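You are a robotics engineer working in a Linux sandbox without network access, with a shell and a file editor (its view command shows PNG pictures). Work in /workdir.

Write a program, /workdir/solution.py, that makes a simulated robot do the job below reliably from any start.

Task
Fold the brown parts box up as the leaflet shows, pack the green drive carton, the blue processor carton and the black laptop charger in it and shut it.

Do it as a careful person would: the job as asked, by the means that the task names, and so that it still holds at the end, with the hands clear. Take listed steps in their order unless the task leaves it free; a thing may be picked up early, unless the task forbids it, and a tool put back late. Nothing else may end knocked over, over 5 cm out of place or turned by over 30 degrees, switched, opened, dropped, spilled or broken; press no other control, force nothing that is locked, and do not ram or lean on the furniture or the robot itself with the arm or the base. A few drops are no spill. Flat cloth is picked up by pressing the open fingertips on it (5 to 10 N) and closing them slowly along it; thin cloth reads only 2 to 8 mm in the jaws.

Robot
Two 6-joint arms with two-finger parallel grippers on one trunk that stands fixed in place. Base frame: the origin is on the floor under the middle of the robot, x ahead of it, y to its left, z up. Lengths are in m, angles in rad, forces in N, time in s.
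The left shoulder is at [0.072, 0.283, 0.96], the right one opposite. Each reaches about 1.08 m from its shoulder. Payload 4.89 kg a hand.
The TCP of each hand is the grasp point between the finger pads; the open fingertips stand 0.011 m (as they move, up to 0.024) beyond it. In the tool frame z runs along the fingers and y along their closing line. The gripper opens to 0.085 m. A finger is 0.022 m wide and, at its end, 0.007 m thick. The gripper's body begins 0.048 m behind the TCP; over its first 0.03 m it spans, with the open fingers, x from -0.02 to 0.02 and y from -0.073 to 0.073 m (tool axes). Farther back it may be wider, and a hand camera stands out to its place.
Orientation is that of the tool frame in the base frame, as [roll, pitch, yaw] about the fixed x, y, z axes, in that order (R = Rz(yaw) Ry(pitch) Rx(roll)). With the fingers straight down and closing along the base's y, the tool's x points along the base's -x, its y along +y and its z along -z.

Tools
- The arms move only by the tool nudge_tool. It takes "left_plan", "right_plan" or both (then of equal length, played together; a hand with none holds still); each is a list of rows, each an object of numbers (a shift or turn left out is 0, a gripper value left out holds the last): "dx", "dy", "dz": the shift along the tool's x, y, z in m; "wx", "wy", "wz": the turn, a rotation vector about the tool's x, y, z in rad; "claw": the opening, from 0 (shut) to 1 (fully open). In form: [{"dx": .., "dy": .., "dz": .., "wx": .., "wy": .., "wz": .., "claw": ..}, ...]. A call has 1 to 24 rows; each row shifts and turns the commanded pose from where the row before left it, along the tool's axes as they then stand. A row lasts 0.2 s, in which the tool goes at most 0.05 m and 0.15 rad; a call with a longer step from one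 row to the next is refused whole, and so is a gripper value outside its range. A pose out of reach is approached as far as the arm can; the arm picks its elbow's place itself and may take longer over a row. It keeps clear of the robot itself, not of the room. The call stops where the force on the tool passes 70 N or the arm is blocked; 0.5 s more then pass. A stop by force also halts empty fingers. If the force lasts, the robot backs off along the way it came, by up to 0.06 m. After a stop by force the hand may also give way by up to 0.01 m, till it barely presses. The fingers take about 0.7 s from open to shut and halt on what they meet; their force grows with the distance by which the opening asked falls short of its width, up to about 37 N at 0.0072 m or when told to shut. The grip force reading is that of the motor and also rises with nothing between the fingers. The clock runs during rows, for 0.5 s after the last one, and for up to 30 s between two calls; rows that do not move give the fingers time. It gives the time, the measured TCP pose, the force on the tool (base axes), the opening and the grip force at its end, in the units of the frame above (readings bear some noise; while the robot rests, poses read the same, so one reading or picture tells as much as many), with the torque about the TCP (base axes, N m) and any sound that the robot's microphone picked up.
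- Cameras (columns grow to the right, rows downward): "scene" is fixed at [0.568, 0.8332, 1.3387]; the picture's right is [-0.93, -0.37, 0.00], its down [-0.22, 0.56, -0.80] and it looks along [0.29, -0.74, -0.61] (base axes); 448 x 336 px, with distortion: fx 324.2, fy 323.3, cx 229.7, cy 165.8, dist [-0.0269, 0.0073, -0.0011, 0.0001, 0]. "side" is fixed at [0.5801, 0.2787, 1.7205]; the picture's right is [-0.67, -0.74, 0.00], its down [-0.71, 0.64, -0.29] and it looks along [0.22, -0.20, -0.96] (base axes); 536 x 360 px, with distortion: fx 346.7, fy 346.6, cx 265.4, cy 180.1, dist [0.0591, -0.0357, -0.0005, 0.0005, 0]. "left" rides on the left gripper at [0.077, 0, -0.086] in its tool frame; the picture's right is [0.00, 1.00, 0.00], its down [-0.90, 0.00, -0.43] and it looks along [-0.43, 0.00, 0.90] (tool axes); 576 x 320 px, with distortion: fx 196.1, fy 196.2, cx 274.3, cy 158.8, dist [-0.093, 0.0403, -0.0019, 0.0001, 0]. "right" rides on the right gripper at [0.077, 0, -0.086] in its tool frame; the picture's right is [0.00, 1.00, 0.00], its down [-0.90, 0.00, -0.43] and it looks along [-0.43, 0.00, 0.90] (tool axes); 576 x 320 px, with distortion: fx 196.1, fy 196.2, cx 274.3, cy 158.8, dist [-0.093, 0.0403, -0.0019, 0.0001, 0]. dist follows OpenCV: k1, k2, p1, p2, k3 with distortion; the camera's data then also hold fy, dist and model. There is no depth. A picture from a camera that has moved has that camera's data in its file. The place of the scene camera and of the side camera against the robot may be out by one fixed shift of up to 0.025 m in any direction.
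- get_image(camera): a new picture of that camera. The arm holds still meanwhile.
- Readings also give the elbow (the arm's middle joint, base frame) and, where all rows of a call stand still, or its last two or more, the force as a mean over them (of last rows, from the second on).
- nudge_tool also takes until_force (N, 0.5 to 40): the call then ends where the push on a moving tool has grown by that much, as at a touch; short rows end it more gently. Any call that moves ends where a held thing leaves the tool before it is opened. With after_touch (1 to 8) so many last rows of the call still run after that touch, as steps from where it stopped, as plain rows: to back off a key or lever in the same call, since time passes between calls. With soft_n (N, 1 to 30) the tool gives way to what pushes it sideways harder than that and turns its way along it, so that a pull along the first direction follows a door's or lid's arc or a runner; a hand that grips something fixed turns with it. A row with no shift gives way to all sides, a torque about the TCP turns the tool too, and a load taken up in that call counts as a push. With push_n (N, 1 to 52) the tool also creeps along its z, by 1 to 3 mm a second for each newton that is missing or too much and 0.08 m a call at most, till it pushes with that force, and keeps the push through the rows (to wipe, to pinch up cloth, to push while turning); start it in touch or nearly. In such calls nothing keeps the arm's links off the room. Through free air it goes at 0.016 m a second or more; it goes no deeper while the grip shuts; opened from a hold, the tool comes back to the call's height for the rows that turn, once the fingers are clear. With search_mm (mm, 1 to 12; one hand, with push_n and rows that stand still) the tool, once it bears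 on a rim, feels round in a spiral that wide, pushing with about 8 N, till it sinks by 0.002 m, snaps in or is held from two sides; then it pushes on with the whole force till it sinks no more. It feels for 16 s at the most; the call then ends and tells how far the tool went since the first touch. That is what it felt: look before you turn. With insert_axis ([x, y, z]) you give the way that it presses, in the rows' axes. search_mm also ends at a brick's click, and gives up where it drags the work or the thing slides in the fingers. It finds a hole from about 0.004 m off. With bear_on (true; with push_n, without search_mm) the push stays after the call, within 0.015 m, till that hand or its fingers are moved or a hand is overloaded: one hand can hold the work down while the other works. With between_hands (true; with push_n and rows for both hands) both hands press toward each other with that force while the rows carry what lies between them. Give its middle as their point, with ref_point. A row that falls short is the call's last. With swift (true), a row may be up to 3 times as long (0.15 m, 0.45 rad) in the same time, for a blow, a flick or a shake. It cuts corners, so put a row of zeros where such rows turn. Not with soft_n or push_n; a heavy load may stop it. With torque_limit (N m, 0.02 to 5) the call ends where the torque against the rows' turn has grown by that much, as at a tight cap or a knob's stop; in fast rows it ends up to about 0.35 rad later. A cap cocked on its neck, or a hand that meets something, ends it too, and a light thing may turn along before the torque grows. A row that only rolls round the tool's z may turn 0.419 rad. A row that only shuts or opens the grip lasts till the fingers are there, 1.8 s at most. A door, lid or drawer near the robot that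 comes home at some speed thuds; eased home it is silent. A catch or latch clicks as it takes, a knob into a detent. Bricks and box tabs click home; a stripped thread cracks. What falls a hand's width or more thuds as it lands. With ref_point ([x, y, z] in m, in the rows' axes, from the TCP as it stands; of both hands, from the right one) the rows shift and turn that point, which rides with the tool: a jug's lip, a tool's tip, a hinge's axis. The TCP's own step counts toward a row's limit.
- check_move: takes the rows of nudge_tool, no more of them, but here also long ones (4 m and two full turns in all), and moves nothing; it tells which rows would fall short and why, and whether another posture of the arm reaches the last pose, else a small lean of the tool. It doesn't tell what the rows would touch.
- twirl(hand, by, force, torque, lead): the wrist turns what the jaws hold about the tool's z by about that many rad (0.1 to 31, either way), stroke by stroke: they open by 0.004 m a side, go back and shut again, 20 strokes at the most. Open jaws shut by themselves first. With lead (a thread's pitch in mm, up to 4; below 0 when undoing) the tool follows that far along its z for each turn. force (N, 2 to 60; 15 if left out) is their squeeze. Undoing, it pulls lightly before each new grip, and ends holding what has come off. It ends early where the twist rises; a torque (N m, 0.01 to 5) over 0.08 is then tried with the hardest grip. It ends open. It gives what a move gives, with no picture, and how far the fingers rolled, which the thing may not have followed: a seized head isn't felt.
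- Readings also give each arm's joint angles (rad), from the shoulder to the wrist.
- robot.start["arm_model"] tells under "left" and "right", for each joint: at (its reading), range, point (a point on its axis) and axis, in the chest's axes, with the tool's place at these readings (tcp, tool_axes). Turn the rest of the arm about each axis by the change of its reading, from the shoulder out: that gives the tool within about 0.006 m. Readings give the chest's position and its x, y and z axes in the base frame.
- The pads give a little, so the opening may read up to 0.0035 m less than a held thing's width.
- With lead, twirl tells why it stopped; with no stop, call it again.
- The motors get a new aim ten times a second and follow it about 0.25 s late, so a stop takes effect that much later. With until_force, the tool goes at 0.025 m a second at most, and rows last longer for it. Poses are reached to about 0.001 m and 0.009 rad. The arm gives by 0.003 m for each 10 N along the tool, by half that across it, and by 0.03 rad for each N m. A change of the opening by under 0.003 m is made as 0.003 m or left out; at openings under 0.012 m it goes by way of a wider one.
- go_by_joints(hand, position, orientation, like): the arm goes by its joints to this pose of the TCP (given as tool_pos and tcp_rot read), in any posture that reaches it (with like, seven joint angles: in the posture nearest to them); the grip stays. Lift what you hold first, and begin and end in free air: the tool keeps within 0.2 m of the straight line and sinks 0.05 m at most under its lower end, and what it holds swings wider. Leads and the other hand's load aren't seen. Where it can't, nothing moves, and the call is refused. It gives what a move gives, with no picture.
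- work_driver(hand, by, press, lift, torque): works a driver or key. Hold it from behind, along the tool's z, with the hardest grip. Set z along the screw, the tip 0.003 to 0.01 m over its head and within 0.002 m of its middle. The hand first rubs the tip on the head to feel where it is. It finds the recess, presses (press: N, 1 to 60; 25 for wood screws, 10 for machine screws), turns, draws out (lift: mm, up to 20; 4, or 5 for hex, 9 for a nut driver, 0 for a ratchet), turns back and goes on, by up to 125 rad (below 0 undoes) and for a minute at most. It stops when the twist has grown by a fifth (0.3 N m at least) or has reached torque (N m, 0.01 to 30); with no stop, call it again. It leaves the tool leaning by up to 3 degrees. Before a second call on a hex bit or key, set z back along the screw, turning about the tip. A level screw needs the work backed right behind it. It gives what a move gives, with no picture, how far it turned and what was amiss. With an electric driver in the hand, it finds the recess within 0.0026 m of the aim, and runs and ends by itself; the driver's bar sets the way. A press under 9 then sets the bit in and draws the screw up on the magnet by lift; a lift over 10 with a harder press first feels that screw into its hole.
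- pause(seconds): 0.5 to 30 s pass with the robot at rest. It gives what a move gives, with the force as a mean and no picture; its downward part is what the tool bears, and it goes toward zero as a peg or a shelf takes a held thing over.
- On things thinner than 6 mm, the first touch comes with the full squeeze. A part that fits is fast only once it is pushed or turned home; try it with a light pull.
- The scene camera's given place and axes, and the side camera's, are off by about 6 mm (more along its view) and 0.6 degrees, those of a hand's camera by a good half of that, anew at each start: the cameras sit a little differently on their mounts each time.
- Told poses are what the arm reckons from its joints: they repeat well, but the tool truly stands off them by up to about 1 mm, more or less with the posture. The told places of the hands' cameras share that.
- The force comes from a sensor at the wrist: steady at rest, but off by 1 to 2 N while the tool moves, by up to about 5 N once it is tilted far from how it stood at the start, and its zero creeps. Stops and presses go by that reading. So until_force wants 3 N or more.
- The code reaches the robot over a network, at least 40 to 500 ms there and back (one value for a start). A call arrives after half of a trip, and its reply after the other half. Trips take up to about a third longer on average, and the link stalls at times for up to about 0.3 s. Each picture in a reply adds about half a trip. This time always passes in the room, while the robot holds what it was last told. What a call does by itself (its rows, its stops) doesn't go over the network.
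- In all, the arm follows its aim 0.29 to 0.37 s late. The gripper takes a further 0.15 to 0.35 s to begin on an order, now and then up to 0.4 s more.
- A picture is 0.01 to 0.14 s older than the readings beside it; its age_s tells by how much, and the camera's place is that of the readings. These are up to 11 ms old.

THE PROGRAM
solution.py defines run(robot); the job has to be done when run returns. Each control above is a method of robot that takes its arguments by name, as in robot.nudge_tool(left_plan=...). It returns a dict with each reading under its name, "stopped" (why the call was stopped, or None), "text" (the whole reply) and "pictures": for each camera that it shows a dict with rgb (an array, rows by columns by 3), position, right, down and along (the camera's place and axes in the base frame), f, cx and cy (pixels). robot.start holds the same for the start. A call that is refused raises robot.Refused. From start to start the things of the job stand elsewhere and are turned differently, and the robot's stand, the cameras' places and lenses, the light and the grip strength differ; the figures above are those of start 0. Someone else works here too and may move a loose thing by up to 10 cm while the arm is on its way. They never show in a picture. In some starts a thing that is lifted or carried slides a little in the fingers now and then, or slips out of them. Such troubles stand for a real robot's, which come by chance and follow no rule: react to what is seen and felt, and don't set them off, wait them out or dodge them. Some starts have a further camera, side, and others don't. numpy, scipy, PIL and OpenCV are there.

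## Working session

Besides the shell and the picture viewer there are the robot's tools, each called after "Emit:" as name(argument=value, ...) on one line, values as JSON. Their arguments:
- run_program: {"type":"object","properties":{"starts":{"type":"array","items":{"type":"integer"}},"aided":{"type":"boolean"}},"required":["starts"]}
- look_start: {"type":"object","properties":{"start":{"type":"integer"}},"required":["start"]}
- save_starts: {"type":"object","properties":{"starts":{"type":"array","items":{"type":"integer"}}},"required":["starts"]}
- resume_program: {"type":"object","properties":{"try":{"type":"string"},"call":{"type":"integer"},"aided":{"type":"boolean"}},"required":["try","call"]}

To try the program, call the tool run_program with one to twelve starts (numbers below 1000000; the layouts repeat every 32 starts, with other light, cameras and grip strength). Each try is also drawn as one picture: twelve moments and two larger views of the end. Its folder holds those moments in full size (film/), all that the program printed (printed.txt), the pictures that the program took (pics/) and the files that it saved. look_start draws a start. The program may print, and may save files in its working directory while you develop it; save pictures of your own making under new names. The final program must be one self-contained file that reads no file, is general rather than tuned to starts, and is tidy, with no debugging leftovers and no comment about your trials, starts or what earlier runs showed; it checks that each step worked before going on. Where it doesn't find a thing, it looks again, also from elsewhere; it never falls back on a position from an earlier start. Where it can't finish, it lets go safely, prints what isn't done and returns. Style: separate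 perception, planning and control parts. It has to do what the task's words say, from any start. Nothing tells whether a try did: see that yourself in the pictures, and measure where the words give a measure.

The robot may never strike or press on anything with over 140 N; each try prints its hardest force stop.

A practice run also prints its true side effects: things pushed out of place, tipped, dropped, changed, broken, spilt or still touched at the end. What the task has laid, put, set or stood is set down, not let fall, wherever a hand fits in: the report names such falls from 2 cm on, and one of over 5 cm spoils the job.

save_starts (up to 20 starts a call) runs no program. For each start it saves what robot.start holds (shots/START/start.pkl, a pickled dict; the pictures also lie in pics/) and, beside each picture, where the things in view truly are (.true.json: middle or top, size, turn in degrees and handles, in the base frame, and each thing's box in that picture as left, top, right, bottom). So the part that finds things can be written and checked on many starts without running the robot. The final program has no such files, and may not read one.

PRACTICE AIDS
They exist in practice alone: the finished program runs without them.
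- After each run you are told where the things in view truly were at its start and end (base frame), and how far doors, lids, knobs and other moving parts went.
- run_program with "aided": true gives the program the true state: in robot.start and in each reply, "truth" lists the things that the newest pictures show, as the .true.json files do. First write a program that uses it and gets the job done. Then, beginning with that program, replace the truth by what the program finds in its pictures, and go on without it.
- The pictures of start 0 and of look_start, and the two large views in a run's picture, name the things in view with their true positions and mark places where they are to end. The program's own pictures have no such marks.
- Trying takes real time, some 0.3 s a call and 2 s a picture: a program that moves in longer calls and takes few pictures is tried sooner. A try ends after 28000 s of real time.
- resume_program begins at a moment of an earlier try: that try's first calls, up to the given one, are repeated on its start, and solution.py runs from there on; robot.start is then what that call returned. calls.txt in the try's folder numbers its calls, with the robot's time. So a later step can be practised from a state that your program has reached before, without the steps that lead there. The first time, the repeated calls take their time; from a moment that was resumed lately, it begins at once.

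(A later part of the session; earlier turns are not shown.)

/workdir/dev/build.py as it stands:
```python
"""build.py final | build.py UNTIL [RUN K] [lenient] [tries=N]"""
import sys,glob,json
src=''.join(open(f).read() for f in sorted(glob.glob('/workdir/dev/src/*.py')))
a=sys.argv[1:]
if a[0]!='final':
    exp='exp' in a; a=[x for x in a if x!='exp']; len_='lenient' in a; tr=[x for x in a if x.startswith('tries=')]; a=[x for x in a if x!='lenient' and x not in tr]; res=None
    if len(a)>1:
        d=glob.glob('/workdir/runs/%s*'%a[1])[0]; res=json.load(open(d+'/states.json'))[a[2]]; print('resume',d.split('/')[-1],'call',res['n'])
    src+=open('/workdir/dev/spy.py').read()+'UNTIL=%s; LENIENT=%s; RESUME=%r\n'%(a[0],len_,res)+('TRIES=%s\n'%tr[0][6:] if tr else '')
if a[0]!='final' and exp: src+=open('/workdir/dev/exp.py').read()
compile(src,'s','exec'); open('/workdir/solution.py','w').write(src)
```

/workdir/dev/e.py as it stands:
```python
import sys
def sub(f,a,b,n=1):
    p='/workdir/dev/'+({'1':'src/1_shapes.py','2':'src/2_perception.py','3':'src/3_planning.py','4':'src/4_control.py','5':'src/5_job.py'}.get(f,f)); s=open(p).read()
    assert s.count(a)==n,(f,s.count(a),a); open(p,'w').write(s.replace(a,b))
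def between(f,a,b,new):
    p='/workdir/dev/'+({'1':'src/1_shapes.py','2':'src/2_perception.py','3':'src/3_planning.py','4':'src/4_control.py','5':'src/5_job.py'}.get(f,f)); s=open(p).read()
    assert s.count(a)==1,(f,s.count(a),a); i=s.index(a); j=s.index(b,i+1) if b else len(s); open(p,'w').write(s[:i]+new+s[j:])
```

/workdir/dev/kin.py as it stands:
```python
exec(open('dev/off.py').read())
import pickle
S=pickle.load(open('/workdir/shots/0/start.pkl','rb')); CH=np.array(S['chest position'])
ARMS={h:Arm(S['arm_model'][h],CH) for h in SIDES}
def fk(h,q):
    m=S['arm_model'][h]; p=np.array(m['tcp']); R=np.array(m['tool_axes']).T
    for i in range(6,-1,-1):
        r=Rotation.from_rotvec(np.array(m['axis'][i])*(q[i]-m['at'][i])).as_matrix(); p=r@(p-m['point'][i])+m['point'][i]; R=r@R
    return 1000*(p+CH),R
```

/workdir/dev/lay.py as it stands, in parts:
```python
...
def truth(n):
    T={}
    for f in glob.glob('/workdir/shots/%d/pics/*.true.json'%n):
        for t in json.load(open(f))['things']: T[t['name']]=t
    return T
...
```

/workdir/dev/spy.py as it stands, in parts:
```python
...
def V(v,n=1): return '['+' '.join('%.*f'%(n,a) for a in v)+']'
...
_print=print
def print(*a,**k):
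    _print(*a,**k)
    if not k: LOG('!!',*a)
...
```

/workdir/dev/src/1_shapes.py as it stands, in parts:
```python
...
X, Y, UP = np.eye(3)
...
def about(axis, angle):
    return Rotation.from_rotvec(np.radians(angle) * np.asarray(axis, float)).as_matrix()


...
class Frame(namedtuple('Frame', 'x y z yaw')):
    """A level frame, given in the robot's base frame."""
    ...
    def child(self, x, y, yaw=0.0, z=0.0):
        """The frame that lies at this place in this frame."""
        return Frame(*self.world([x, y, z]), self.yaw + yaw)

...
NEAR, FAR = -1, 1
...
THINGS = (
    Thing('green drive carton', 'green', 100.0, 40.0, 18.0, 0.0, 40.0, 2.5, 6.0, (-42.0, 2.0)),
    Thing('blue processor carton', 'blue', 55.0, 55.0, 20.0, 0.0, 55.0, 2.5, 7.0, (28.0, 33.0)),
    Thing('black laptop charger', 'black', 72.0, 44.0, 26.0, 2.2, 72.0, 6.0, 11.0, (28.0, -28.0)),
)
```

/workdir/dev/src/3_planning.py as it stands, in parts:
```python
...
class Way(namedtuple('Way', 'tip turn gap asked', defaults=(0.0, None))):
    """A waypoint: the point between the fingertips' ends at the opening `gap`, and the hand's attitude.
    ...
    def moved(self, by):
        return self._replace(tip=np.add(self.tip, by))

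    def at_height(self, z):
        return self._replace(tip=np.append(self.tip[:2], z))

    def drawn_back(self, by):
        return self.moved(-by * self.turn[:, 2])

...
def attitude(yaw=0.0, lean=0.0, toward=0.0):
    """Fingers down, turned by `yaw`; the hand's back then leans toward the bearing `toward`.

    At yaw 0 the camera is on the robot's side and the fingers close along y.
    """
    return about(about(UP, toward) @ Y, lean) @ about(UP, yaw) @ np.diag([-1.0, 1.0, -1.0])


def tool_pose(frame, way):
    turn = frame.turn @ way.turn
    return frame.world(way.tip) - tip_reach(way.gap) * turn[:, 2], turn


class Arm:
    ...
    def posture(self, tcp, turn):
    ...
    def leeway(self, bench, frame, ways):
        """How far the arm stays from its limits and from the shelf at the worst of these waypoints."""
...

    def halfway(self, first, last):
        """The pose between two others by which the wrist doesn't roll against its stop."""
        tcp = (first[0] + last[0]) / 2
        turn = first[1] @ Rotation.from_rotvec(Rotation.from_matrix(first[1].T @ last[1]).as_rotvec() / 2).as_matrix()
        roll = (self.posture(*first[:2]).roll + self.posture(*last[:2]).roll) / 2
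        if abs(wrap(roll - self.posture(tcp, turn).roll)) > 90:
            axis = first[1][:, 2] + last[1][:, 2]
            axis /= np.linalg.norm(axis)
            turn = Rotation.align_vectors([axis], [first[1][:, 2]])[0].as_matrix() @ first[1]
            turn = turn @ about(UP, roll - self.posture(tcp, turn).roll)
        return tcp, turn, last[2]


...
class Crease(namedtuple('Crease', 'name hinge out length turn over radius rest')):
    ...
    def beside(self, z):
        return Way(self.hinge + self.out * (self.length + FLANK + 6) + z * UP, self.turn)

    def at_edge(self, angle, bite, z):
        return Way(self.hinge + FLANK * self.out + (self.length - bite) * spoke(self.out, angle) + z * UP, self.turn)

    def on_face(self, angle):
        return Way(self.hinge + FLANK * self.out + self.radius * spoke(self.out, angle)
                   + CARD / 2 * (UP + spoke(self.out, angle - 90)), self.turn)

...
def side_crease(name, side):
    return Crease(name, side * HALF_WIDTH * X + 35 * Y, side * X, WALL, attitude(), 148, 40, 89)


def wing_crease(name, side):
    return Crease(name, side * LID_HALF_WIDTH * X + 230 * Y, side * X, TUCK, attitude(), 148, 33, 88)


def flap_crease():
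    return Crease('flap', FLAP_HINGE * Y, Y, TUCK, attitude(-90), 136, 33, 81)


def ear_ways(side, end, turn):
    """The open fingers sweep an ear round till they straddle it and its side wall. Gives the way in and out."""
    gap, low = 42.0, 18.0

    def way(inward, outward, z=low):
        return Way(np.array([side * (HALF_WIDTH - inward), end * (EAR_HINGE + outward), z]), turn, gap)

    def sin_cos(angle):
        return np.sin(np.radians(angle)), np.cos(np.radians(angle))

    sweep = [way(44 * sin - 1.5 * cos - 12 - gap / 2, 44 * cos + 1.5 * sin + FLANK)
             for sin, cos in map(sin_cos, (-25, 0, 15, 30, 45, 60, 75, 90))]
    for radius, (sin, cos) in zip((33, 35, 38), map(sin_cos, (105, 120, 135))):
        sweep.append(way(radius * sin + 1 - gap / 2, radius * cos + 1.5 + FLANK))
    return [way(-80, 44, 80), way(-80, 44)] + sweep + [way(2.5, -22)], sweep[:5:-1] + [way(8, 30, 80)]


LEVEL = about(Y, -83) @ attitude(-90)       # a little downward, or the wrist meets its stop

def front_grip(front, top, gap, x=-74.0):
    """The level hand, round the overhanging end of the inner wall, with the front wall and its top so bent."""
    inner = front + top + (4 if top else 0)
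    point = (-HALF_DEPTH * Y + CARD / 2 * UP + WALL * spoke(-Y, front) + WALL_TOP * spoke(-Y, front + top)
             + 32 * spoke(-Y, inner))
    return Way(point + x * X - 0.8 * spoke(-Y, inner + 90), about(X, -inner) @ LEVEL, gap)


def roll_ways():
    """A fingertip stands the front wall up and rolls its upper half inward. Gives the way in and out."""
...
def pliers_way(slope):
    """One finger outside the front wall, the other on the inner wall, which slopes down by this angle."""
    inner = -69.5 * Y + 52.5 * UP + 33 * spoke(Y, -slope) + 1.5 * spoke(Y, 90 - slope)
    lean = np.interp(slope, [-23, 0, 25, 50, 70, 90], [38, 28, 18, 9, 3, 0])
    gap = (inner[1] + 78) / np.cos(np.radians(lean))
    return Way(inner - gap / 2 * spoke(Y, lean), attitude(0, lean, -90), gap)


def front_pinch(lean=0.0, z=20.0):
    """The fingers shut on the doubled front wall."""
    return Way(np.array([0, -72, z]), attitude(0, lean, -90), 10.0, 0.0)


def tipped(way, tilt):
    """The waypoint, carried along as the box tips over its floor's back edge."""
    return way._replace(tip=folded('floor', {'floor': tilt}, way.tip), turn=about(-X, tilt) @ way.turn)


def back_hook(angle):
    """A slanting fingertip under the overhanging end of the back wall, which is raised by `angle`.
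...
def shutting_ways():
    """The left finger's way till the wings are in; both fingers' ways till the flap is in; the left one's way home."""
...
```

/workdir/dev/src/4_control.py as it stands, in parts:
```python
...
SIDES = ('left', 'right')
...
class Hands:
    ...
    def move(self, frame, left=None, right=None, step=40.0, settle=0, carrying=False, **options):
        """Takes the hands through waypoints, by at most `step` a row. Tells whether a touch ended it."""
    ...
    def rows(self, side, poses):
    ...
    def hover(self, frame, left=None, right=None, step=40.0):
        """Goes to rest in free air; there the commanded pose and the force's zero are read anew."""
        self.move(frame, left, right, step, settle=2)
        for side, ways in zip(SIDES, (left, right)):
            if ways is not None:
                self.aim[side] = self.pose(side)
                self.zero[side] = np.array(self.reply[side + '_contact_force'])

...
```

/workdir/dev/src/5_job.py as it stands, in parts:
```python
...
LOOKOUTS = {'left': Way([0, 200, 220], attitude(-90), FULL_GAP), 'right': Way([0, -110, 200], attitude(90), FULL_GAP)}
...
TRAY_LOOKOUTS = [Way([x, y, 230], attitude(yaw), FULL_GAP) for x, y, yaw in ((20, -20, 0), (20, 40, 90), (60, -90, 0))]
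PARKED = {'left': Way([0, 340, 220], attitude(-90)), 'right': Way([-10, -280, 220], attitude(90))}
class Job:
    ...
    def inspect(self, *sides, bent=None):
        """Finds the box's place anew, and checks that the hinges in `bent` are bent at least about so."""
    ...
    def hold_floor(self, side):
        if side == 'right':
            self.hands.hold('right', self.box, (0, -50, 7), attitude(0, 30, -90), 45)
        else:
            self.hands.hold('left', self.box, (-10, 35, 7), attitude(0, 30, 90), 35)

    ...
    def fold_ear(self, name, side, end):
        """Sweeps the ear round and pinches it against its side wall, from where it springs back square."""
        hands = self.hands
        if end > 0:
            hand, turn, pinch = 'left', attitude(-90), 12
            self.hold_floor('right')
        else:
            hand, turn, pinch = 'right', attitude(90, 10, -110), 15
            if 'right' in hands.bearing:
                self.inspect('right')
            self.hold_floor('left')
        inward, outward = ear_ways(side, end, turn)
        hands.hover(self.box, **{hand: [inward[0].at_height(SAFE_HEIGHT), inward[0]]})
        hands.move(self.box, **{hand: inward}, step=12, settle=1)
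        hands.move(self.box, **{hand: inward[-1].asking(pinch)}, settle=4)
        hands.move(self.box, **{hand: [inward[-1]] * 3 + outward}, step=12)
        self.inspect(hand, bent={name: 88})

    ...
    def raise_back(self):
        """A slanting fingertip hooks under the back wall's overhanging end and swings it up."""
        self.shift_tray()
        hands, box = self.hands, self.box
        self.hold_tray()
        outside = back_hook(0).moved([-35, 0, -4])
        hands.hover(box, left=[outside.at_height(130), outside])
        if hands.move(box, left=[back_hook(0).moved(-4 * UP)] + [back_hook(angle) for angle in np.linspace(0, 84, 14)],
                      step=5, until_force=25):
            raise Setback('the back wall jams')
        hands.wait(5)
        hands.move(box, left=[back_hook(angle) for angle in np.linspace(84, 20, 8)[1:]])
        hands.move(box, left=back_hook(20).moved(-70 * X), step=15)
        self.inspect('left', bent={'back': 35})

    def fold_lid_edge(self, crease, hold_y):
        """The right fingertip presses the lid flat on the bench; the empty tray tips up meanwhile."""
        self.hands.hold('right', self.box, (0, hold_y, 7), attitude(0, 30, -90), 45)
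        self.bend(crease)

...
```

```bash
cd /workdir && cat dev/off.py dev/lay.py | head -60
```

```text
import sys,json,glob,time; sys.path.insert(0,'/workdir/dev')
from lay import truth
exec(''.join(open(f).read() for f in sorted(glob.glob('/workdir/dev/src/*.py'))))
np.set_printoptions(precision=1,suppress=True,linewidth=200)
def load_views(d,mounts=None):
    d=d if '/' in d else 'runs/'+d
    L=json.load(open(d+'/looks.json')); out={}
    fs=[f[:-4] for f in sorted(glob.glob(d+'/pics/*.png')) if '/000_' not in f][-len(L):]
    for (n,l),p in zip(L.items(),fs):
        assert p.endswith(l['side']); c=json.load(open(p+'.json')); c['rgb']=cv2.imread(p+'.png')[:,:,::-1].copy()
        v=View(c,mounts[l['side']] if mounts else np.array(l['mount']),np.array(l['tcp']),np.array(l['turn']),l['gap']); v.side=l['side']; v.n=int(n); out[int(n)]=v
    return out
def classes(v):
    im=np.zeros(v.shape+(3,),np.uint8)+60
    for k,c in dict(bench=(255,255,255),card=(40,120,200),green=(0,255,0),blue=(255,0,0)).items(): im[v.colours[k]]=c
    im[v.free<.5]=(90,0,90); return im
def raw(v): return v.picture['rgb'][:,:,::-1].copy()
def sheet(ims,cols,sc=1,name='tmp/a.png'):
    ims=[cv2.resize(i,None,fx=sc,fy=sc,interpolation=cv2.INTER_AREA if sc<1 else cv2.INTER_CUBIC) for i in ims]
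    while len(ims)%cols: ims.append(ims[0]*0)
    cv2.imwrite(name,np.vstack([np.hstack(ims[i:i+cols]) for i in range(0,len(ims),cols)]))
import json,glob,pickle,numpy as np
def truth(n):
    T={}
    for f in glob.glob('/workdir/shots/%d/pics/*.true.json'%n):
        for t in json.load(open(f))['things']: T[t['name']]=t
    return T
if __name__=='__main__':
    for n in range(32):
        T=truth(n); s=pickle.load(open('/workdir/shots/%d/start.pkl'%n,'rb'))
        def f(k): 
            t=T.get(k); return '%4.0f %4.0f %4.0f'%(t['centre'][0]*1e3,t['centre'][1]*1e3,t.get('yaw',0)) if t else '      -       '
        print('%2d'%n,'|'.join(f(k) for k in ('brown parts box','green drive carton','blue processor carton','black laptop charger','dirty fan','large case fan','leaflet')))
    print(s['arm_model']['right']); print(set(k for n in range(32) for k in truth(n) if 'brown' not in k))
```

```bash
cd /workdir && cat > dev/exp.py <<'EOF'
def run(robot):
    job=Job(robot); hands=job.hands; box=Frame(638.4,200.1,740.2,-1.0)
    def chk(tag,side,ways,frame):
        poses=[{side:(*tool_pose(frame,w),0.0)} for w in ways]
        r=robot.check_move(**{side+'_plan':hands.rows(side,poses)})
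        p=job.arms[side].posture(*tool_pose(frame,ways[-1]))
        _print(tag,'pitch %.0f spare %.0f'%(p.pitch,p.spare),r['text'].replace('\n',' ')[:330])
    _print(robot.start['left_joint angles'],robot.start['left_elbow'])
    h=back_hook(20)
    chk('-70','left',[h.moved(-70*X)],box)
    for d in (40,50,55,60):
        chk('-%d'%d,'left',[h.moved(-d*X)],box)
    for sl in (50,45,40,35):
        chk('slant %d'%sl,'left',[h.moved(-70*X)._replace(turn=attitude(10,sl,190))],box)
    for tw in (180,170,160,200,210):
        chk('toward %d'%tw,'left',[h.moved(-70*X)._replace(turn=attitude(tw-180,54,tw))],box)
    for y in (110,150,240,280):
        chk('y %d'%y,'left',[h.moved(-70*X)],box._replace(y=y))
EOF
python3 dev/build.py 22 exp
```

```text
(no output)
```

Emit:
resume_program(try="037_start1", call=169)

```text
start 1: the program ran to its end; ended at 424 s after 18 calls; force stops 0; side effects: parts box is still touched; picture: runs/038_start1/film.png
truly, at the start (base frame, m): brown parts box middle [0.744, 0.273, 0.741], turned -20.0 degrees; green drive carton middle [0.823, -0.026, 0.749], turned 39.0 degrees; brown parts box inside top [0.745, 0.275, 0.743], turned -20.0 degrees; blue processor carton middle [0.633, 0.035, 0.75], turned -87.0 degrees; black laptop charger middle [0.95, -0.028, 0.753], turned 105.0 degrees; brown parts box left back ear middle [0.668, 0.408, 0.741], turned to 0.0 degrees (shut 90.0, open 0.0); brown parts box left side middle [0.634, 0.313, 0.741], turned to 0.0 degrees (shut 90.0, open 0.0); brown parts box back wall middle [0.779, 0.369, 0.741], turned to -0.0 degrees (shut 90.0, open 0.0); brown parts box left lid wing middle [0.712, 0.5, 0.741], turned to 0.0 degrees (shut 90.0, open 0.0); brown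 parts box lid middle [0.811, 0.461, 0.741], turned to 0.0 degrees (shut 90.0, open 0.0); brown parts box left front ear middle [0.599, 0.216, 0.741], turned to -0.0 degrees (shut 90.0, open 0.0); brown parts box front wall middle [0.71, 0.177, 0.741], turned to -0.0 degrees (shut 90.0, open 0.0); brown parts box right back ear middle [0.889, 0.329, 0.741], turned to 0.0 degrees (shut 90.0, open 0.0); brown parts box right side middle [0.854, 0.234, 0.741], turned to 0.0 degrees (shut 90.0, open 0.0); brown parts box wall top middle [0.7, 0.15, 0.741], turned to -0.0 degrees (shut 90.0, open 0.0); brown parts box right lid wing middle [0.913, 0.428, 0.741], turned to 0.0 degrees (shut 90.0, open 0.0)
truly, at the end (base frame, m): brown parts box middle [0.638, 0.2, 0.741], turned -1.0 degrees; green drive carton middle [0.823, -0.026, 0.749], turned 39.0 degrees; brown parts box inside top [0.638, 0.201, 0.743], turned -1.0 degrees; blue processor carton middle [0.633, 0.035, 0.75], turned -87.0 degrees; black laptop charger middle [0.95, -0.028, 0.753], turned 105.0 degrees; brown parts box inner wall middle [0.637, 0.13, 0.769], turned to 98.8 degrees (shut 90.0, open 0.0); brown parts box left back ear middle [0.576, 0.274, 0.767], turned to 90.0 degrees (shut 90.0, open 0.0); brown parts box front wall middle [0.637, 0.123, 0.767], turned to 89.5 degrees (shut 90.0, open 0.0); brown parts box wall top middle [0.637, 0.126, 0.793], turned to 80.3 degrees (shut 90.0, open 0.0); brown parts box right front ear middle [0.699, 0.126, 0.767], turned to 89.6 degrees (shut 90.0, open 0.0); brown parts box left front ear middle [0.575, 0.127, 0.767], turned to 89.6 degrees (shut 90.0, open 0.0); brown parts box right side middle [0.729, 0.199, 0.767], turned to 90.6 degrees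 (shut 90.0, open 0.0); brown parts box left side middle [0.547, 0.201, 0.767], turned to 90.6 degrees (shut 90.0, open 0.0); brown parts box left lid wing middle [0.534, 0.376, 0.82], turned to 0.0 degrees (shut 90.0, open 0.0); brown parts box back wall middle [0.639, 0.296, 0.758], turned to 38.8 degrees (shut 90.0, open 0.0); brown parts box right back ear middle [0.702, 0.272, 0.767], turned to 90.9 degrees (shut 90.0, open 0.0)
truly, parts that move: brown parts box left back ear turns from 90 (shut) to 0 (open) degrees: 0 at the start, -45.7 to 164.8 on the way, 90 at the end; brown parts box left side turns from 90 (shut) to 0 (open) degrees: 0 at the start, -2.5 to 150.9 on the way, 90.6 at the end; brown parts box back wall turns from 90 (shut) to 0 (open) degrees: -0 at the start, -0.1 to 86.3 on the way, 38.8 at the end; brown parts box left lid wing turns from 90 (shut) to 0 (open) degrees: 0 at the start, 0 to 0.1 on the way, 0 at the end; brown parts box lid turns from 90 (shut) to 0 (open) degrees: 0 at the start, 0 to 0.1 on the way, -0 at the end; brown parts box left front ear turns from 90 (shut) to 0 (open) degrees: -0 at the start, -45.7 to 163.1 on the way, 89.6 at the end; brown parts box front wall turns from 90 (shut) to 0 (open) degrees: -0 at the start, -0 to 90.6 on the way, 89.5 at the end; brown parts box right back ear turns from 90 (shut) to 0 (open) degrees: 0 at the start, -52.8 to 167.4 on the way, 90.9 at the end
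[0.009, 1.052, 0.0, 2.449, 4.435, 1.71, 0.098] [0.429, 0.41, 1.171]
-70 pitch 270 spare 593 left hand would fall short: row 1 (row 1: the arm would meet the robot's body; short by 0.01 m and 0.0 rad; no clear posture reaches the last pose from here; it does with the tool turned by [-0.157, -0.017, -0.209] rad about the base axes)
-40 pitch 263 spare 571 every row is in reach
-50 pitch 265 spare 578 every row is in reach
-55 pitch 267 spare 582 every row is in reach
-60 pitch 268 spare 586 every row is in reach
slant 50 pitch 263 spare 602 every row is in reach
slant 45 pitch 253 spare 610 every row is in reach
slant 40 pitch 241 spare 612 every row is in reach
slant 35 pitch 229 spare 610 every row is in reach
toward 180 pitch 277 spare 610 left hand would fall short: row 1 (row 1: the arm would meet the robot's body; short by 0.025 m and 0.07 rad; another posture of the arm reaches the last pose)
toward 170 pitch 277 spare 624 left hand would fall short: row 1 (row 1: the arm would meet the robot's body; short by 0.032 m and 0.175 rad; another posture of the arm reaches the last pose)
toward 160 pitch 270 spare 635 left hand would fall short: row 1 (row 1: the arm would meet the robot's body; short by 0.037 m and 0.297 rad; no clear posture reaches the last pose from here; it does with the tool turned by [-0.14, 0.052, -0.209] rad about the base axes)
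toward 200 pitch 260 spare 575 every row is in reach
toward 210 pitch 247 spare 555 every row is in reach
y 110 pitch 253 spare 550 left hand would fall short: row 1 (row 1: the arm would meet the robot's body; short by 0.005 m and 0.0 rad; no clear posture reaches the last pose from here; it does with the tool turned by [-0.14, 0.175, -0.157] rad about the base axes)
y 150 pitch 261 spare 571 left hand would fall short: row 1 (row 1: the arm would meet the robot's body; short by 0.004 m and 0.0 rad; no clear posture reaches the last pose from here; it does with the tool turned by [-0.14, 0.175, -0.157] rad about the base axes)
y 240 pitch 277 spare 608 left hand would fall short: row 1 (row 1: the arm would meet the robot's body; short by 0.027 m and 0.0 rad; no clear posture reaches the last pose from here; it does with the tool turned by [-0.157, -0.017, -0.209] rad about the base axes)
y 280 pitch 281 spare 619 left hand would fall short: row 1 (row 1: the arm would meet the robot's body; short by 0.048 m and 0.0 rad; another posture of the arm reaches the last pose)
```

```bash
cd /workdir && cat dev/t_survey2.py | head -40; grep -h "Lbe=\|Rbe=\|Lfe=\|Rfe=" runs/037_start{0,13}/log.txt | sed -n 1,22p | cut -c1-200; python3 dev/lay.py | head -32 | cut -c1-110
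```

```text
exec(open('dev/off.py').read())
import pickle
ims=[]
for d in sys.argv[1:]:
    n=int(d.split('start')[1]); T=truth(n%32); t0=time.time()
    mounts={h:np.zeros(6) for h in SIDES}
    V=list(load_views(d,mounts).values())[:4]; wide,close=V[:2],V[2:]
    def err(f,k,per=360):
        t=T[k]; return '   none        ' if f is None else '%5.1f%5.1f%5.1f'%(f.x-t['centre'][0]*1e3,f.y-t['centre'][1]*1e3,wrap(f.yaw-t['yaw'],per))
    bench=find_bench(wide,740.); a=find_blank(wide,bench); b=find_blank(close,bench)
    fr=calibrate([(a.frame,wide),(b.frame,close)],mounts); bench=fit_bench(V,bench)
    th={t:find_thing(V,t,bench,(0,460),(0,420)) for t in THINGS}
    B='brown parts box'
    print(n,np.array(bench)[[0,1,3]],'raw',err(a.frame,B),err(b.frame,B),'cal',err(fr[0],B),err(fr[1],B),'sup %.2f'%support(fit_box(close,fr[1],{})),*['|'+err(f,t.name,90 if t.colour=='blue' else 180) for t,f in th.items()],'%.1fs'%(time.time()-t0))
    print('    mounts',*[np.r_[m[:3],np.degrees(m[3:])*10] for m in mounts.values()])
    c=Clearance(V,bench,fr[1],{t:f for t,f in th.items() if f}); im=cv2.cvtColor(np.uint8(np.clip(c.distance*3+60,0,255)),cv2.COLOR_GRAY2BGR); im=cv2.resize(im,None,fx=2,fy=2)
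    t0=time.time(); goal=folding_place(c,bench); stops=plan_slide(c,bench.place_of(fr[1]),goal); print('    fold',goal,'pack',packing_place(c,bench),'stops',stops.round().tolist(),'%.1fs'%(time.time()-t0))
    for k,s in enumerate(stops):
        for p in PANELS.values(): cv2.polylines(im,[np.int32(2*c.pixels(placed(np.array(p.corners,float),s)))],True,(0,0,255) if k==0 else (0,160,0) if k==len(stops)-1 else (255,100,0))
    ims.append(im[80:])
sheet(ims,3)
#1 look_from:55 L[639.8 329.7 289.6]g85.3 R[639.9 -149.8 290.2]g85.3 Ls=0 Lfe=-0 Lbe=0 bw=-0 lid=0 flap=0 Lw=0 Rw=0 box[796 176 1 11 0] green[782 -114 9 107 0] blue[646 -115 10 23 0] black[927 -143 13
#4 look_from:55 L[-14.2 172.5 240.8]g85.3 R[-141.8 -272.0 239.5]g85.3 Rbe=0 wt=-0 iw=-0 box[-0 1 1 0 0] 
#7 look_from:55 L[17.0 237.1 109.7]g85.3 R[-16.8 -110.9 110.2]g85.3 Rfe=-0 fw=-0 box[-1 -1 1 0 0] 
#42 bend:230 L[-70.3 34.5 25.8][-11.3 0.1 12.0] Ls=143 Lfe=-16 Lbe=-16 
#43 bend:236 L[-68.4 34.5 23.4][-11.0 0.3 10.3] Ls=148 Lfe=-29 Lbe=-29 
#44 bend:237 Ls=150 Lfe=-43 Lbe=-43 box[1 -0 1 -0 0] 
#45 bend:239 L[-129.3 35.1 85.5] Ls=90 Lfe=-22 Lbe=-22 
#60 bend:230 L[66.0 34.2 27.5][8.5 -2.1 8.0] Rs=141 Rfe=-12 Rbe=-11 
#61 bend:236 L[63.6 34.2 24.7][7.2 -2.0 13.1] Rs=146 Rfe=-26 Rbe=-26 
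#62 bend:237 Rs=153 Rfe=-52 Rbe=-52 
#63 bend:239 L[123.9 35.0 85.9] Rs=91 Rfe=-27 Rbe=-27 
#68 fold_ear:268 L[88.8 51.2 18.2]g42.4 Rs=89 Rbe=146 
#69 fold_ear:269 L[89.3 50.5 15.8]g12.5 Rs=86 Rbe=168 
#70 fold_ear:270 L[83.6 102.7 80.0]g42.4 Rbe=91 
#75 fold_ear:268 L[-89.0 50.4 18.5]g42.4 Ls=88 Lbe=144 
#76 fold_ear:269 L[-89.0 50.5 16.5]g10.8 Lbe=167 
#77 fold_ear:270 L[-83.8 102.4 80.5]g41.6 Ls=86 Lbe=90 
#89 fold_ear:268 R[89.4 -50.6 18.1]g42.4 Rs=87 Rfe=146 
#90 fold_ear:269 R[90.0 -50.1 15.6]g14.8 Rfe=166 
#91 fold_ear:270 R[84.6 -102.4 79.3]g41.6 Rfe=97 
#96 fold_ear:268 R[-89.9 -51.2 17.4][0.4 -1.2 -0.6]g42.4 Lfe=145 
#97 fold_ear:269 R[-89.2 -51.0 15.9]g14.8 Ls=84 Lfe=162 
 0  796  176   11| 782 -114  107| 646 -115   23| 927 -143 -114| 660  560  -90| 910 -380  -90|      -       
 1  744  273  -20| 823  -26   39| 633   35  -87| 950  -28  105|      -       |      -       |      -       
 2  726  157   21| 800 -111   85| 644  -78 -178| 923  -61    0|      -       | 910 -380  -90|      -       
 3  710  208   10| 714  -51  -19| 657 -142   90| 844  -49    5| 660  610  -90| 910 -330  -90|      -       
 4  762  123   16| 718 -146   74| 632 -133   86| 902 -141 -174| 660  560  -90|      -       |      -       
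 5  770  124 -157| 811 -252   66| 674 -224  155| 956 -229   14|      -       | 910 -480  -90|      -       
 6  832  158  -12| 858  -91  109| 676    3   85| 747  -88  -23|      -       | 960 -330  -90|      -       
 7  744  159   32| 773 -107  114| 661 -112 -100| 871 -137  171|      -       | 910 -380  -90|      -       
 8  759   95    4| 734 -165  125| 622 -131  -50| 900 -135   53|      -       | 910 -380  -90|      -       
 9  754  135    5| 766 -129 -117| 646 -146 -104| 919 -127  103| 660  560  -90| 910 -380  -90|      -       
10  802   76  -23| 795 -145  165| 683 -146 -179| 922 -133  -71|      -       | 960 -380  -90|      -       
11  789  175   26| 812  -62   23| 642 -138 -156| 929  -95   86| 660  560  -90|      -       |      -       
12  732  151   -3| 796 -120 -140| 662 -150  156| 909 -170  -19| 660  560  -90| 910 -380  -90|      -       
13  770  171  -38| 912  -74  -28| 672  -25  -38| 706 -123  149| 710  610  -90| 960 -330  -90|      -       
14  803  161    6| 856 -132 -117| 647 -114   74| 959  -30 -175| 660  560  -90| 910 -380  -90|      -       
15  789  116   12| 808 -161   83| 728 -162   92| 924 -169  103|      -       |      -       |      -       
16  819  166    8| 723 -124  -11| 714  -35   77| 899  -94  152| 660  560  -90|      -       |      -       
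17  727  163   30| 617 -140  107| 712 -175   -3| 890 -151   95|      -       | 910 -380  -90|      -       
18  778  172  -31| 780 -154 -140| 660  -46 -159| 962  -59  168|      -       | 910 -380  -90|      -       
19  778  209  -22| 941   29   91| 745 -108  172| 928  -93  -56|      -       |      -       |      -       
20  764  114   17| 689 -139  159| 908  -82   29| 904 -159    3|      -       | 910 -380  -90|      -       
21  793  161   19| 781 -126  -12| 660 -139  172| 935 -133  -94|      -       |      -       |      -       
22  798   18    9| 859 -237   29| 740 -237  -58| 968 -248   83| 710  460  -90|      -       |      -       
23  763   67   -1| 858 -207 -179| 742 -229  -64| 962 -168    4| 710  460  -90|      -       |      -       
24  775  159  -19| 765 -142  -22| 653  -59 -117| 906 -122 -112| 660  560  -90| 910 -380  -90|      -       
25  796  127   25| 966 -112  -86| 753 -178  -54| 884 -171  -21| 660  510  -90| 910 -430  -90|      -       
26  765  128  -13| 825 -148  141| 699 -105   30| 995 -103  -61|      -       | 960 -380  -90|      -       
27  753  123   -5| 817 -144   25| 704 -148   47| 941  -98   26| 660  560  -90| 910 -380  -90|      -       
28  766  150   49| 832 -100  173| 659 -111  -19| 933 -162 -111| 660  560  -90| 910 -380  -90|      -       
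29  765   91  -18| 774 -182  -33| 668 -144 -174| 945 -206  -17| 710  510  -90|      -       |      -       
30  792  103   -1| 836 -160   72| 716 -152   17| 962  -99   86|      -       | 960 -380  -90|      -       
31  779  168   17| 717  -64  -25| 670 -154    5| 886 -142  -15|      -       | 910 -380  -90|      -       
```

```bash
cd /workdir/dev && PYTHONPATH=. python3 - <<'EOF'
from e import *
sub('3',"""    return [way(-80, 44, 80), way(-80, 44)] + sweep + [way(2.5, -22)], sweep[:5:-1] + [way(8, 30, 80)]""",
"""    beside = [way(-80 + gap / 2, 44, z)._replace(gap=0.0) for z in (80, low)]
    return beside + sweep[:1] * 3 + sweep + [way(2.5, -22)], sweep[:5:-1] + [way(8, 30, 80)]""")
sub('5',"""        hands.move(box, left=back_hook(20).moved(-70 * X), step=15)
""","""        hands.move(box, left=[back_hook(20).moved(-25 * X), back_hook(20).moved(-55 * X)._replace(turn=attitude(10, 35, 190))],
                   step=12)
""")
EOF
cd /workdir && cat > tmp/k.py <<'EOF'
exec(open('dev/kin.py').read())
for bx,by in ((690,221),(694,283),(694,250),(634,283),(634,80),(694,80)):
    B=Frame(bx,by,740,0); out=[]
    for side in (FAR,NEAR):
        i,o=ear_ways(side,-1,attitude(90,10,-110)); ws=[i[0].at_height(125)]+i+o
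        out.append(min(ARMS['right'].posture(*tool_pose(B,w)).spare for w in ws))
    old=Way(np.array([157.9,-118,129]),attitude(90,10,-110),42)
    print(bx,by,np.array(out),ARMS['right'].posture(*tool_pose(B,old)).spare, [round(ARMS['right'].posture(*tool_pose(B,w)).spare) for w in (lambda i:[i[0].at_height(125)]+i[:3])(ear_ways(FAR,-1,attitude(90,10,-110))[0])])
EOF
python3 tmp/k.py; grep -h "^== 2 " runs/03[0-7]*/log.txt | sed 's/.*bench/bench/' | sort | uniq | head -20
```

```text
690 221 [  8.2 168.2] 1.7664462979618065 [8, 16, 22, 30]
694 283 [-29.2 119. ] -35.38261062987408 [-29, -22, -16, -8]
694 250 [-10.7 144. ] -17.042893068033095 [-11, -4, 2, 11]
634 283 [ 18.8 157.5] 12.818465519289703 [19, 26, 32, 41]
634 80 [124.2 308.4] 117.28878482852781 [124, 133, 140, 149]
694 80 [ 70.3 261. ] 63.23077777095659 [70, 78, 85, 93]
bench [578.3 -118.6 739.9 -0.4] box [640.2 269.7 739.9 -1.3]
bench [578.4 -118.7 740.2 -0.4] box [643.7 270.4 740.2 -0.0]
bench [580.9 -218.9 739.9 -0.1] box [636.5 159.1 739.9 0.1]
bench [580.9 -318.6 740.2 0.1] box [642.1 94.1 740.2 0.2]
bench [581.0 -219.0 739.9 -0.1] box [643.2 158.4 739.9 0.8]
bench [581.0 -318.7 740.3 0.1] box [636.5 93.4 740.3 -1.3]
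bench [581.1 -219.8 740.0 -0.1] box [639.3 161.0 740.0 0.3]
bench [581.2 -219.7 740.2 -0.1] box [646.0 160.0 740.2 0.7]
bench [629.6 -170.5 739.8 -0.1] box [690.8 219.2 739.8 0.6]
bench [629.6 -170.5 739.9 -0.1] box [687.0 218.4 739.9 -0.2]
bench [630.3 -320.7 739.8 -0.1] box [689.7 91.0 739.8 0.1]
bench [630.3 -320.9 739.6 -0.1] box [684.8 91.7 739.6 -0.9]
```

```bash
cd /workdir/dev && PYTHONPATH=. python3 - <<'EOF'
from e import *
sub('5',"""        if end > 0:
            hand, turn, pinch = 'left', attitude(-90), 12
            self.hold_floor('right')
        else:
            hand, turn, pinch = 'right', attitude(90, 10, -110), 15
            if 'right' in hands.bearing:
                self.inspect('right')
            self.hold_floor('left')
        inward, outward = ear_ways(side, end, turn)
""","""        if end > 0:
            hand, turn, pinch = 'left', attitude(-90), 12
            self.hold_floor('right')
        else:
            if 'right' in hands.bearing:
                self.inspect('right')
            hand, turn, pinch = 'right', front_ear_attitude(self.arms['right'], self.bench, self.box, side), 15
            self.hold_floor('left')
        inward, outward = ear_ways(side, end, turn)
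""")
sub('3',"""LEVEL = about""","""def front_ear_attitude(arm, bench, box, side):
    \"\"\"The hand leans away from the other one, and more so where the arm would fall short.\"\"\"
    for lean in (10, 15, 20, 25, 30):
        turn = attitude(90, lean, -110)
        if arm.leeway(bench, box, ear_ways(side, -1, turn)[0]) > 12:
            break
    return turn


LEVEL = about""")
EOF
cd /workdir && cat > dev/exp.py <<'EOF'
def run(robot):
    job=Job(robot); hands=job.hands
    def chk(tag,side,ways,frame):
        ways=list(ways)
        if len(ways)>23: ways=[ways[int(i)] for i in np.linspace(0,len(ways)-1,23)]
        ways=[ways[0].at_height(max(ways[0].tip[2],150))]+ways
        poses=[{side:(*tool_pose(frame,w),0.0)} for w in ways]
        try: t=robot.check_move(**{side+'_plan':hands.rows(side,poses)})['text'].replace('\n',' ')
        except robot.Refused as e: t='REFUSED '+str(e)
        if 'every row' not in t: _print(tag,V(frame[:2],0),t[25:190])
    def hold(spot,turn): w=Way(np.array(spot,float),turn); return [w.moved(100*UP),w]
    def crease(c,low): return [c.beside(100),c.beside(low),c.at_edge(0,9,low),c.at_edge(35,5,low),c.at_edge(65,5,low),c.on_face(110),c.on_face(c.over+8),c.on_face(85).moved(22*c.out+45*UP)]
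    level=Frame(0,0,740.,0)
    for side in SIDES:
        other=SIDES[side=='left']; sg=1 if other=='left' else -1
        hands.hover(level,**{other:Way([520,sg*600,300],attitude()),side:Way([600,-sg*100+130,300],attitude())})
        for bx,by in ((632,80),(632,283),(696,80),(696,283)):
            B=Frame(bx,by,740.,0); bench=Frame(bx-58,-2000,740.,0)
            if side=='left':
                for s in (NEAR,FAR):
                    chk('side%d'%s,side,crease(side_crease('a',s),-11 if s<0 else 0),B)
                    i,o=ear_ways(s,1,attitude(-90)); chk('bear%d'%s,side,i+o,B)
                chk('holdL',side,hold((-10,35,7),attitude(0,30,90)),B)
            else:
                chk('holdR',side,hold((0,-50,7),attitude(0,30,-90)),B)
                for s in (NEAR,FAR):
                    i,o=ear_ways(s,-1,front_ear_attitude(job.arms[side],bench,B,s)); chk('fear%d'%s,side,[i[0].at_height(125)]+i+o,B)
                chk('front',side,[Way([-70,-166,130],attitude(),25),Way([-90,-166,130],about(Y,-45)@attitude(-45),25),Way([-125,-166,70],LEVEL,25),front_grip(0,0,25,-120),front_grip(0,0,25)]+[front_grip(f,4,5.5) for f in (30,60,90)]+[front_grip(90,40,5.5),front_grip(50,18,24),front_grip(50,18,24,-135),Way([-135,-150,150],about(Y,-60)@attitude())],B)
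                i,o=roll_ways(); chk('roll',side,i+o,B)
                chk('pliers',side,[pliers_way(s) for s in (-23,0,50)]+[front_pinch(-12),front_pinch(6),front_pinch(z=120)],B)
            chk('look',side,[LOOKOUTS[side]],B)
        for bx,by in ((630,26),(630,225),(696,26),(696,225)):
            B=Frame(bx,by,740.,0); swing,lower,tuck,home=shutting_ways()
            if side=='left':
                o=back_hook(0).moved([-35,0,-4])
                chk('hook',side,[o.at_height(130),o]+[back_hook(a) for a in (0,20,40,60,70,84,50,20)]+[back_hook(20).moved(-25*X),back_hook(20).moved(-55*X)._replace(turn=attitude(10,35,190)),back_hook(20).moved([-55,0,180])._replace(turn=attitude(10,35,190))],B)
                for c in (wing_crease('a',NEAR),wing_crease('a',FAR),flap_crease()): chk('lidedge',side,crease(c,-11 if c.out[0]<0 else 0),B)
                chk('level',side,[tipped(front_pinch(z=30),t).drawn_back(d) for t,d in ((42,88),(42,0),(20,0),(0,0),(0,88))],B)
                chk('shut',side,[swing[0].moved(25*Y).at_height(220)]+swing+lower+home,B.child(47,0))
                chk('park',side,[PARKED[side]],B)
            else:
                chk('holdtray',side,hold((0,-5,8),attitude(90,22,-90)),B)
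                for y in (160,185): chk('holdlid',side,hold((0,y,7),attitude(0,30,-90)),B)
                chk('traylook',side,TRAY_LOOKOUTS,B)
                chk('berths',side,[Way([*t.berth,z],attitude(90),t.grip) for t in THINGS for z in (95,10,95)],B)
                chk('push',side,[Way([-118,0,125],attitude(),85),Way([-118,0,14],attitude(),85)],B)
                chk('tuck',side,hold((0,-83,54),attitude(90,30,-90))+tuck,B.child(47,0))
                chk('park',side,[PARKED[side]],B)
            chk('look',side,[LOOKOUTS[side]],B.child(47,0))
EOF
python3 dev/build.py 22 exp
```

```text
(no output)
```

Emit:
run_program(starts=[0])

```text
start 0: the program ran to its end; ended at 20 s after 122 calls; force stops 0; side effects: none; picture: runs/039_start0/film.png
truly, at the start (base frame, m): brown parts box middle [0.796, 0.176, 0.741], turned 11.0 degrees; green drive carton middle [0.782, -0.114, 0.749], turned 107.0 degrees; brown parts box inside top [0.796, 0.178, 0.743], turned 11.0 degrees; blue processor carton middle [0.646, -0.115, 0.75], turned 23.0 degrees; black laptop charger middle [0.927, -0.143, 0.753], turned -114.0 degrees; brown parts box left lid wing middle [0.654, 0.355, 0.741], turned to 0.0 degrees (shut 90.0, open 0.0); brown parts box left back ear middle [0.663, 0.254, 0.741], turned to 0.0 degrees (shut 90.0, open 0.0); large fan rotor middle [0.91, -0.38, 0.961], turned to 0.0 degrees (shut 0.0, open 360.0); large case fan middle [0.91, -0.38, 0.96], turned -90.0 degrees; brown parts box lid middle [0.759, 0.372, 0.741], turned to 0.0 degrees (shut 90.0, open 0.0); brown parts box left side middle [0.681, 0.154, 0.741], turned to 0.0 degrees (shut 90.0, open 0.0); brown parts box back wall middle [0.777, 0.277, 0.741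], turned to -0.0 degrees (shut 90.0, open 0.0); brown parts box lid flap middle [0.742, 0.463, 0.741], turned to 0.0 degrees (shut 90.0, open 0.0); dirty fan middle [0.66, 0.56, 0.752], turned -90.0 degrees; brown parts box left front ear middle [0.701, 0.053, 0.741], turned to -0.0 degrees (shut 90.0, open 0.0); small fan rotor middle [0.91, -0.52, 0.961], turned to 0.0 degrees (shut 0.0, open 360.0)
truly, at the end (base frame, m): brown parts box middle [0.796, 0.176, 0.741], turned 11.0 degrees; green drive carton middle [0.782, -0.114, 0.749], turned 107.0 degrees; brown parts box inside top [0.796, 0.178, 0.743], turned 11.0 degrees; blue processor carton middle [0.646, -0.115, 0.75], turned 23.0 degrees; black laptop charger middle [0.927, -0.143, 0.753], turned -114.0 degrees; knurled thumb nut middle [0.705, 0.735, 0.841], turned -90.0 degrees; wire guard middle [0.73, 0.71, 0.834], turned -90.0 degrees; knurled thumb nut middle [0.755, 0.685, 0.841], turned -90.0 degrees; dust filter middle [0.73, 0.71, 0.826], turned -90.0 degrees; brown parts box left front ear middle [0.701, 0.053, 0.741], turned to -0.0 degrees (shut 90.0, open 0.0); dirty fan middle [0.66, 0.56, 0.752], turned -90.0 degrees; new fan middle [0.73, 0.71, 0.81], turned -90.0 degrees; brown parts box left side middle [0.681, 0.154, 0.741], turned to 0.0 degrees (shut 90.0, open 0.0); copper heatsink middle [0.73, 0.71, 0.789], turned -90.0 degrees; brown parts box front wall middle [0.816, 0.076, 0.741], turned to -0.0 degrees (shut 90.0, open 0.0); brown parts box wall top middle [0.821, 0.047, 0.741], turned to -0.0 degrees (shut 90.0, open 0.0)
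truly, parts that move: brown parts box left lid wing turns from 90 (shut) to 0 (open) degrees: 0 at the start, 0 to 0 on the way, 0 at the end; brown parts box left back ear turns from 90 (shut) to 0 (open) degrees: 0 at the start, 0 to 0 on the way, 0 at the end; large fan rotor turns from 0 (shut) to 360 (open) degrees: 0 at the start, 0 to 0 on the way, 0 at the end; brown parts box lid turns from 90 (shut) to 0 (open) degrees: 0 at the start, 0 to 0 on the way, 0 at the end; brown parts box left side turns from 90 (shut) to 0 (open) degrees: 0 at the start, 0 to 0 on the way, 0 at the end; brown parts box back wall turns from 90 (shut) to 0 (open) degrees: -0 at the start, -0 to -0 on the way, -0 at the end; brown parts box lid flap turns from 90 (shut) to 0 (open) degrees: 0 at the start, 0 to 0 on the way, 0 at the end; brown parts box left front ear turns from 90 (shut) to 0 (open) degrees: -0 at the start, -0 to -0 on the way, -0 at the end
pliers [696 283] rt: row 5 (row 5: joint 3 at its end (1 is at the shoulder); short by 0.002 m and 0.07 rad; another posture of the arm reaches the last pose)
traylook [630 225] rt: row 3, 4 (row 3: joint 3 at its end (1 is at the shoulder); short by 0.024 m and 0.576 rad; another posture of the arm reaches the last pose)
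holdlid [696 225] rt: row 1, 2, 3 (row 1: joint 3 at its end (1 is at the shoulder); short by 0.025 m and 0.035 rad; no clear posture reaches the last pose from here)
holdlid [696 225] rt: row 1, 2, 3 (row 1: joint 3 at its end (1 is at the shoulder); short by 0.058 m and 0.07 rad; no clear posture reaches the last pose from here)
traylook [696 225] rt: row 1, 2, 3, 4 (row 1: joint 3 at its end (1 is at the shoulder); short by 0.028 m and 0.0 rad; no clear posture reaches the last pose from here; it does with th
berths [696 225] rt: row 5, 6, 7, 8 (row 5: joint 3 at its end (1 is at the shoulder); short by 0.036 m and 0.0 rad; another posture of the arm reaches the last pose)
```

```bash
cd /workdir && python3 - <<'EOF'
import sys; sys.path.insert(0,'dev')
from lay import truth
import numpy as np, collections
T0=[truth(n) for n in range(32)]
ref={}
for n in (0,9,12,14,24,27,28):
    for k,t in T0[n].items():
        if not any(w in k for w in ('brown','carton','charger')): ref.setdefault(k,set()).add((round(t['centre'][0]*1e3),round(t['centre'][1]*1e3)))
ref={k:list(v)[0] for k,v in ref.items() if len(v)==1}
for n in range(32):
    c=collections.Counter((round(t['centre'][0]*1e3)-ref[k][0]+580,round(t['centre'][1]*1e3)-ref[k][1]-220) for k,t in T0[n].items() if k in ref)
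    print(n,c.most_common(1)[0][0] if c else None,end='; ')
EOF
grep -h "^== 1 " runs/*_start{1,4,15,19,21}/log.txt | sed 's/.*bench/bench/' | sort | uniq | head -20
```

```text
0 (580, -220); 1 None; 2 (580, -220); 3 (580, -170); 4 (580, -220); 5 (580, -320); 6 (630, -170); 7 (580, -220); 8 (580, -220); 9 (580, -220); 10 (630, -220); 11 (580, -220); 12 (580, -220); 13 (630, -170); 14 (580, -220); 15 None; 16 (580, -220); 17 (580, -220); 18 (580, -220); 19 None; 20 (580, -220); 21 None; 22 (630, -320); 23 (630, -320); 24 (580, -220); 25 (580, -270); 26 (630, -220); 27 (580, -220); 28 (580, -220); 29 (630, -270); 30 (630, -220); 31 (580, -220); bench [578.3 -118.6 740.0 -0.4] box [744.6 273.6 740.0 340.1]
bench [578.4 -118.7 740.0 -0.4] box [744.6 273.6 740.0 340.1]grep: runs/*_start4/log.txt: No such file or directory
grep: runs/*_start15/log.txt: No such file or directory
grep: runs/*_start19/log.txt: No such file or directory
grep: runs/*_start21/log.txt: No such file or directory
```

```bash
cd /workdir/dev && PYTHONPATH=. python3 - <<'EOF'
from e import *
between('3','def front_ear_attitude','LEVEL = about','')
sub('3',"""    def halfway(self""","""    def first_within_reach(self, bench, frame, attitudes, ways_at):
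        \"\"\"The first attitude at which the waypoints `ways_at` it are well within reach, or else the best one.\"\"\"
        return max(attitudes, key=lambda turn: min(self.leeway(bench, frame, ways_at(turn)), 12))

    def halfway(self""")
sub('5',"""            hand, turn, pinch = 'right', front_ear_attitude(self.arms['right'], self.bench, self.box, side), 15
""","""            leans = [attitude(90, lean, -110) for lean in (10, 15, 20, 25, 30)]
            turn = self.arms['right'].first_within_reach(self.bench, self.box, leans, lambda at: ear_ways(side, -1, at)[0])
            hand, pinch = 'right', 15
""")
sub('5',"""        self.hands.hold('right', self.box, (0, hold_y, 7), attitude(0, 30, -90), 45)
""","""        spot = (0, hold_y, 7)
        leans = [attitude(toward + 90, lean, toward) for lean, toward in ((30, -90), (30, -110), (35, -120), (42, -125))]
        turn = self.arms['right'].first_within_reach(self.bench, self.box, leans, lambda at: [Way(np.add(spot, 100 * UP), at)])
        self.hands.hold('right', self.box, spot, turn, 45)
""")
EOF
grep -n -A3 "def between" e.py; cd ..; grep -n -B3 -A3 "^LEVEL" dev/src/3*; cat > tmp/k.py <<'EOF'
exec(open('dev/kin.py').read())
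A=ARMS['right']
for bx,by in ((696,150),(696,175),(696,225),(640,200),(640,225)):
    B=Frame(bx,by,740,0); bench=Frame(bx-58,by-320,740,0)
    print(bx,by,'hold',[round(A.leeway(bench,B,[Way(np.array([0,185,107]),attitude(s*(t+90),l,t))])) for s in (1,-1) for l,t in ((30, -90), (30, -110), (35, -120), (42, -125))],
      'look',[round(A.leeway(bench,B,[w])) for w in TRAY_LOOKOUTS],'berth',[[round(A.leeway(bench,B,[Way([*t.berth,95],attitude(y),t.grip)])) for t in THINGS] for y in (90,-90)])
print(attitude(0,30,-90).round(2),attitude(-20,30,-110).round(2))
EOF
python3 tmp/k.py
```

```text
5:def between(f,a,b,new):
6-    p='/workdir/dev/'+({'1':'src/1_shapes.py','2':'src/2_perception.py','3':'src/3_planning.py','4':'src/4_control.py','5':'src/5_job.py'}.get(f,f)); s=open(p).read()
7-    assert s.count(a)==1,(f,s.count(a),a); i=s.index(a); j=s.index(b,i+1) if b else len(s); open(p,'w').write(s[:i]+new+s[j:])
336-    return beside + sweep[:1] * 3 + sweep + [way(2.5, -22)], sweep[:5:-1] + [way(8, 30, 80)]
337-
338-
339:LEVEL = about(Y, -83) @ attitude(-90)       # a little downward, or the wrist meets its stop
340-
341-
342-def front_grip(front, top, gap, x=-74.0):
696 150 hold [25, 47, 69, 87, 25, 47, 69, 90] look [24, -14, 34] berth [[87, 15, 56], [40, 15, 45]]
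696 175 hold [7, 28, 50, 71, 7, 28, 50, 71] look [8, -31, 20] berth [[69, -2, 40], [39, -2, 40]]
696 225 hold [-30, -10, 11, 31, -30, -10, 11, 31] look [-24, -65, -9] berth [[33, -37, 7], [33, -37, 7]]
640 200 hold [26, 45, 66, 83, 26, 45, 66, 85] look [31, -11, 47] berth [[89, 20, 64], [35, 20, 40]]
640 225 hold [6, 25, 45, 65, 6, 25, 45, 65] look [14, -29, 32] berth [[70, 2, 47], [34, 2, 38]]
[[-1.   0.  -0. ]
 [-0.   0.9  0.5]
 [ 0.   0.5 -0.9]] [[-0.9  0.3  0.2]
 [ 0.3  0.8  0.5]
 [ 0.   0.5 -0.9]]
```

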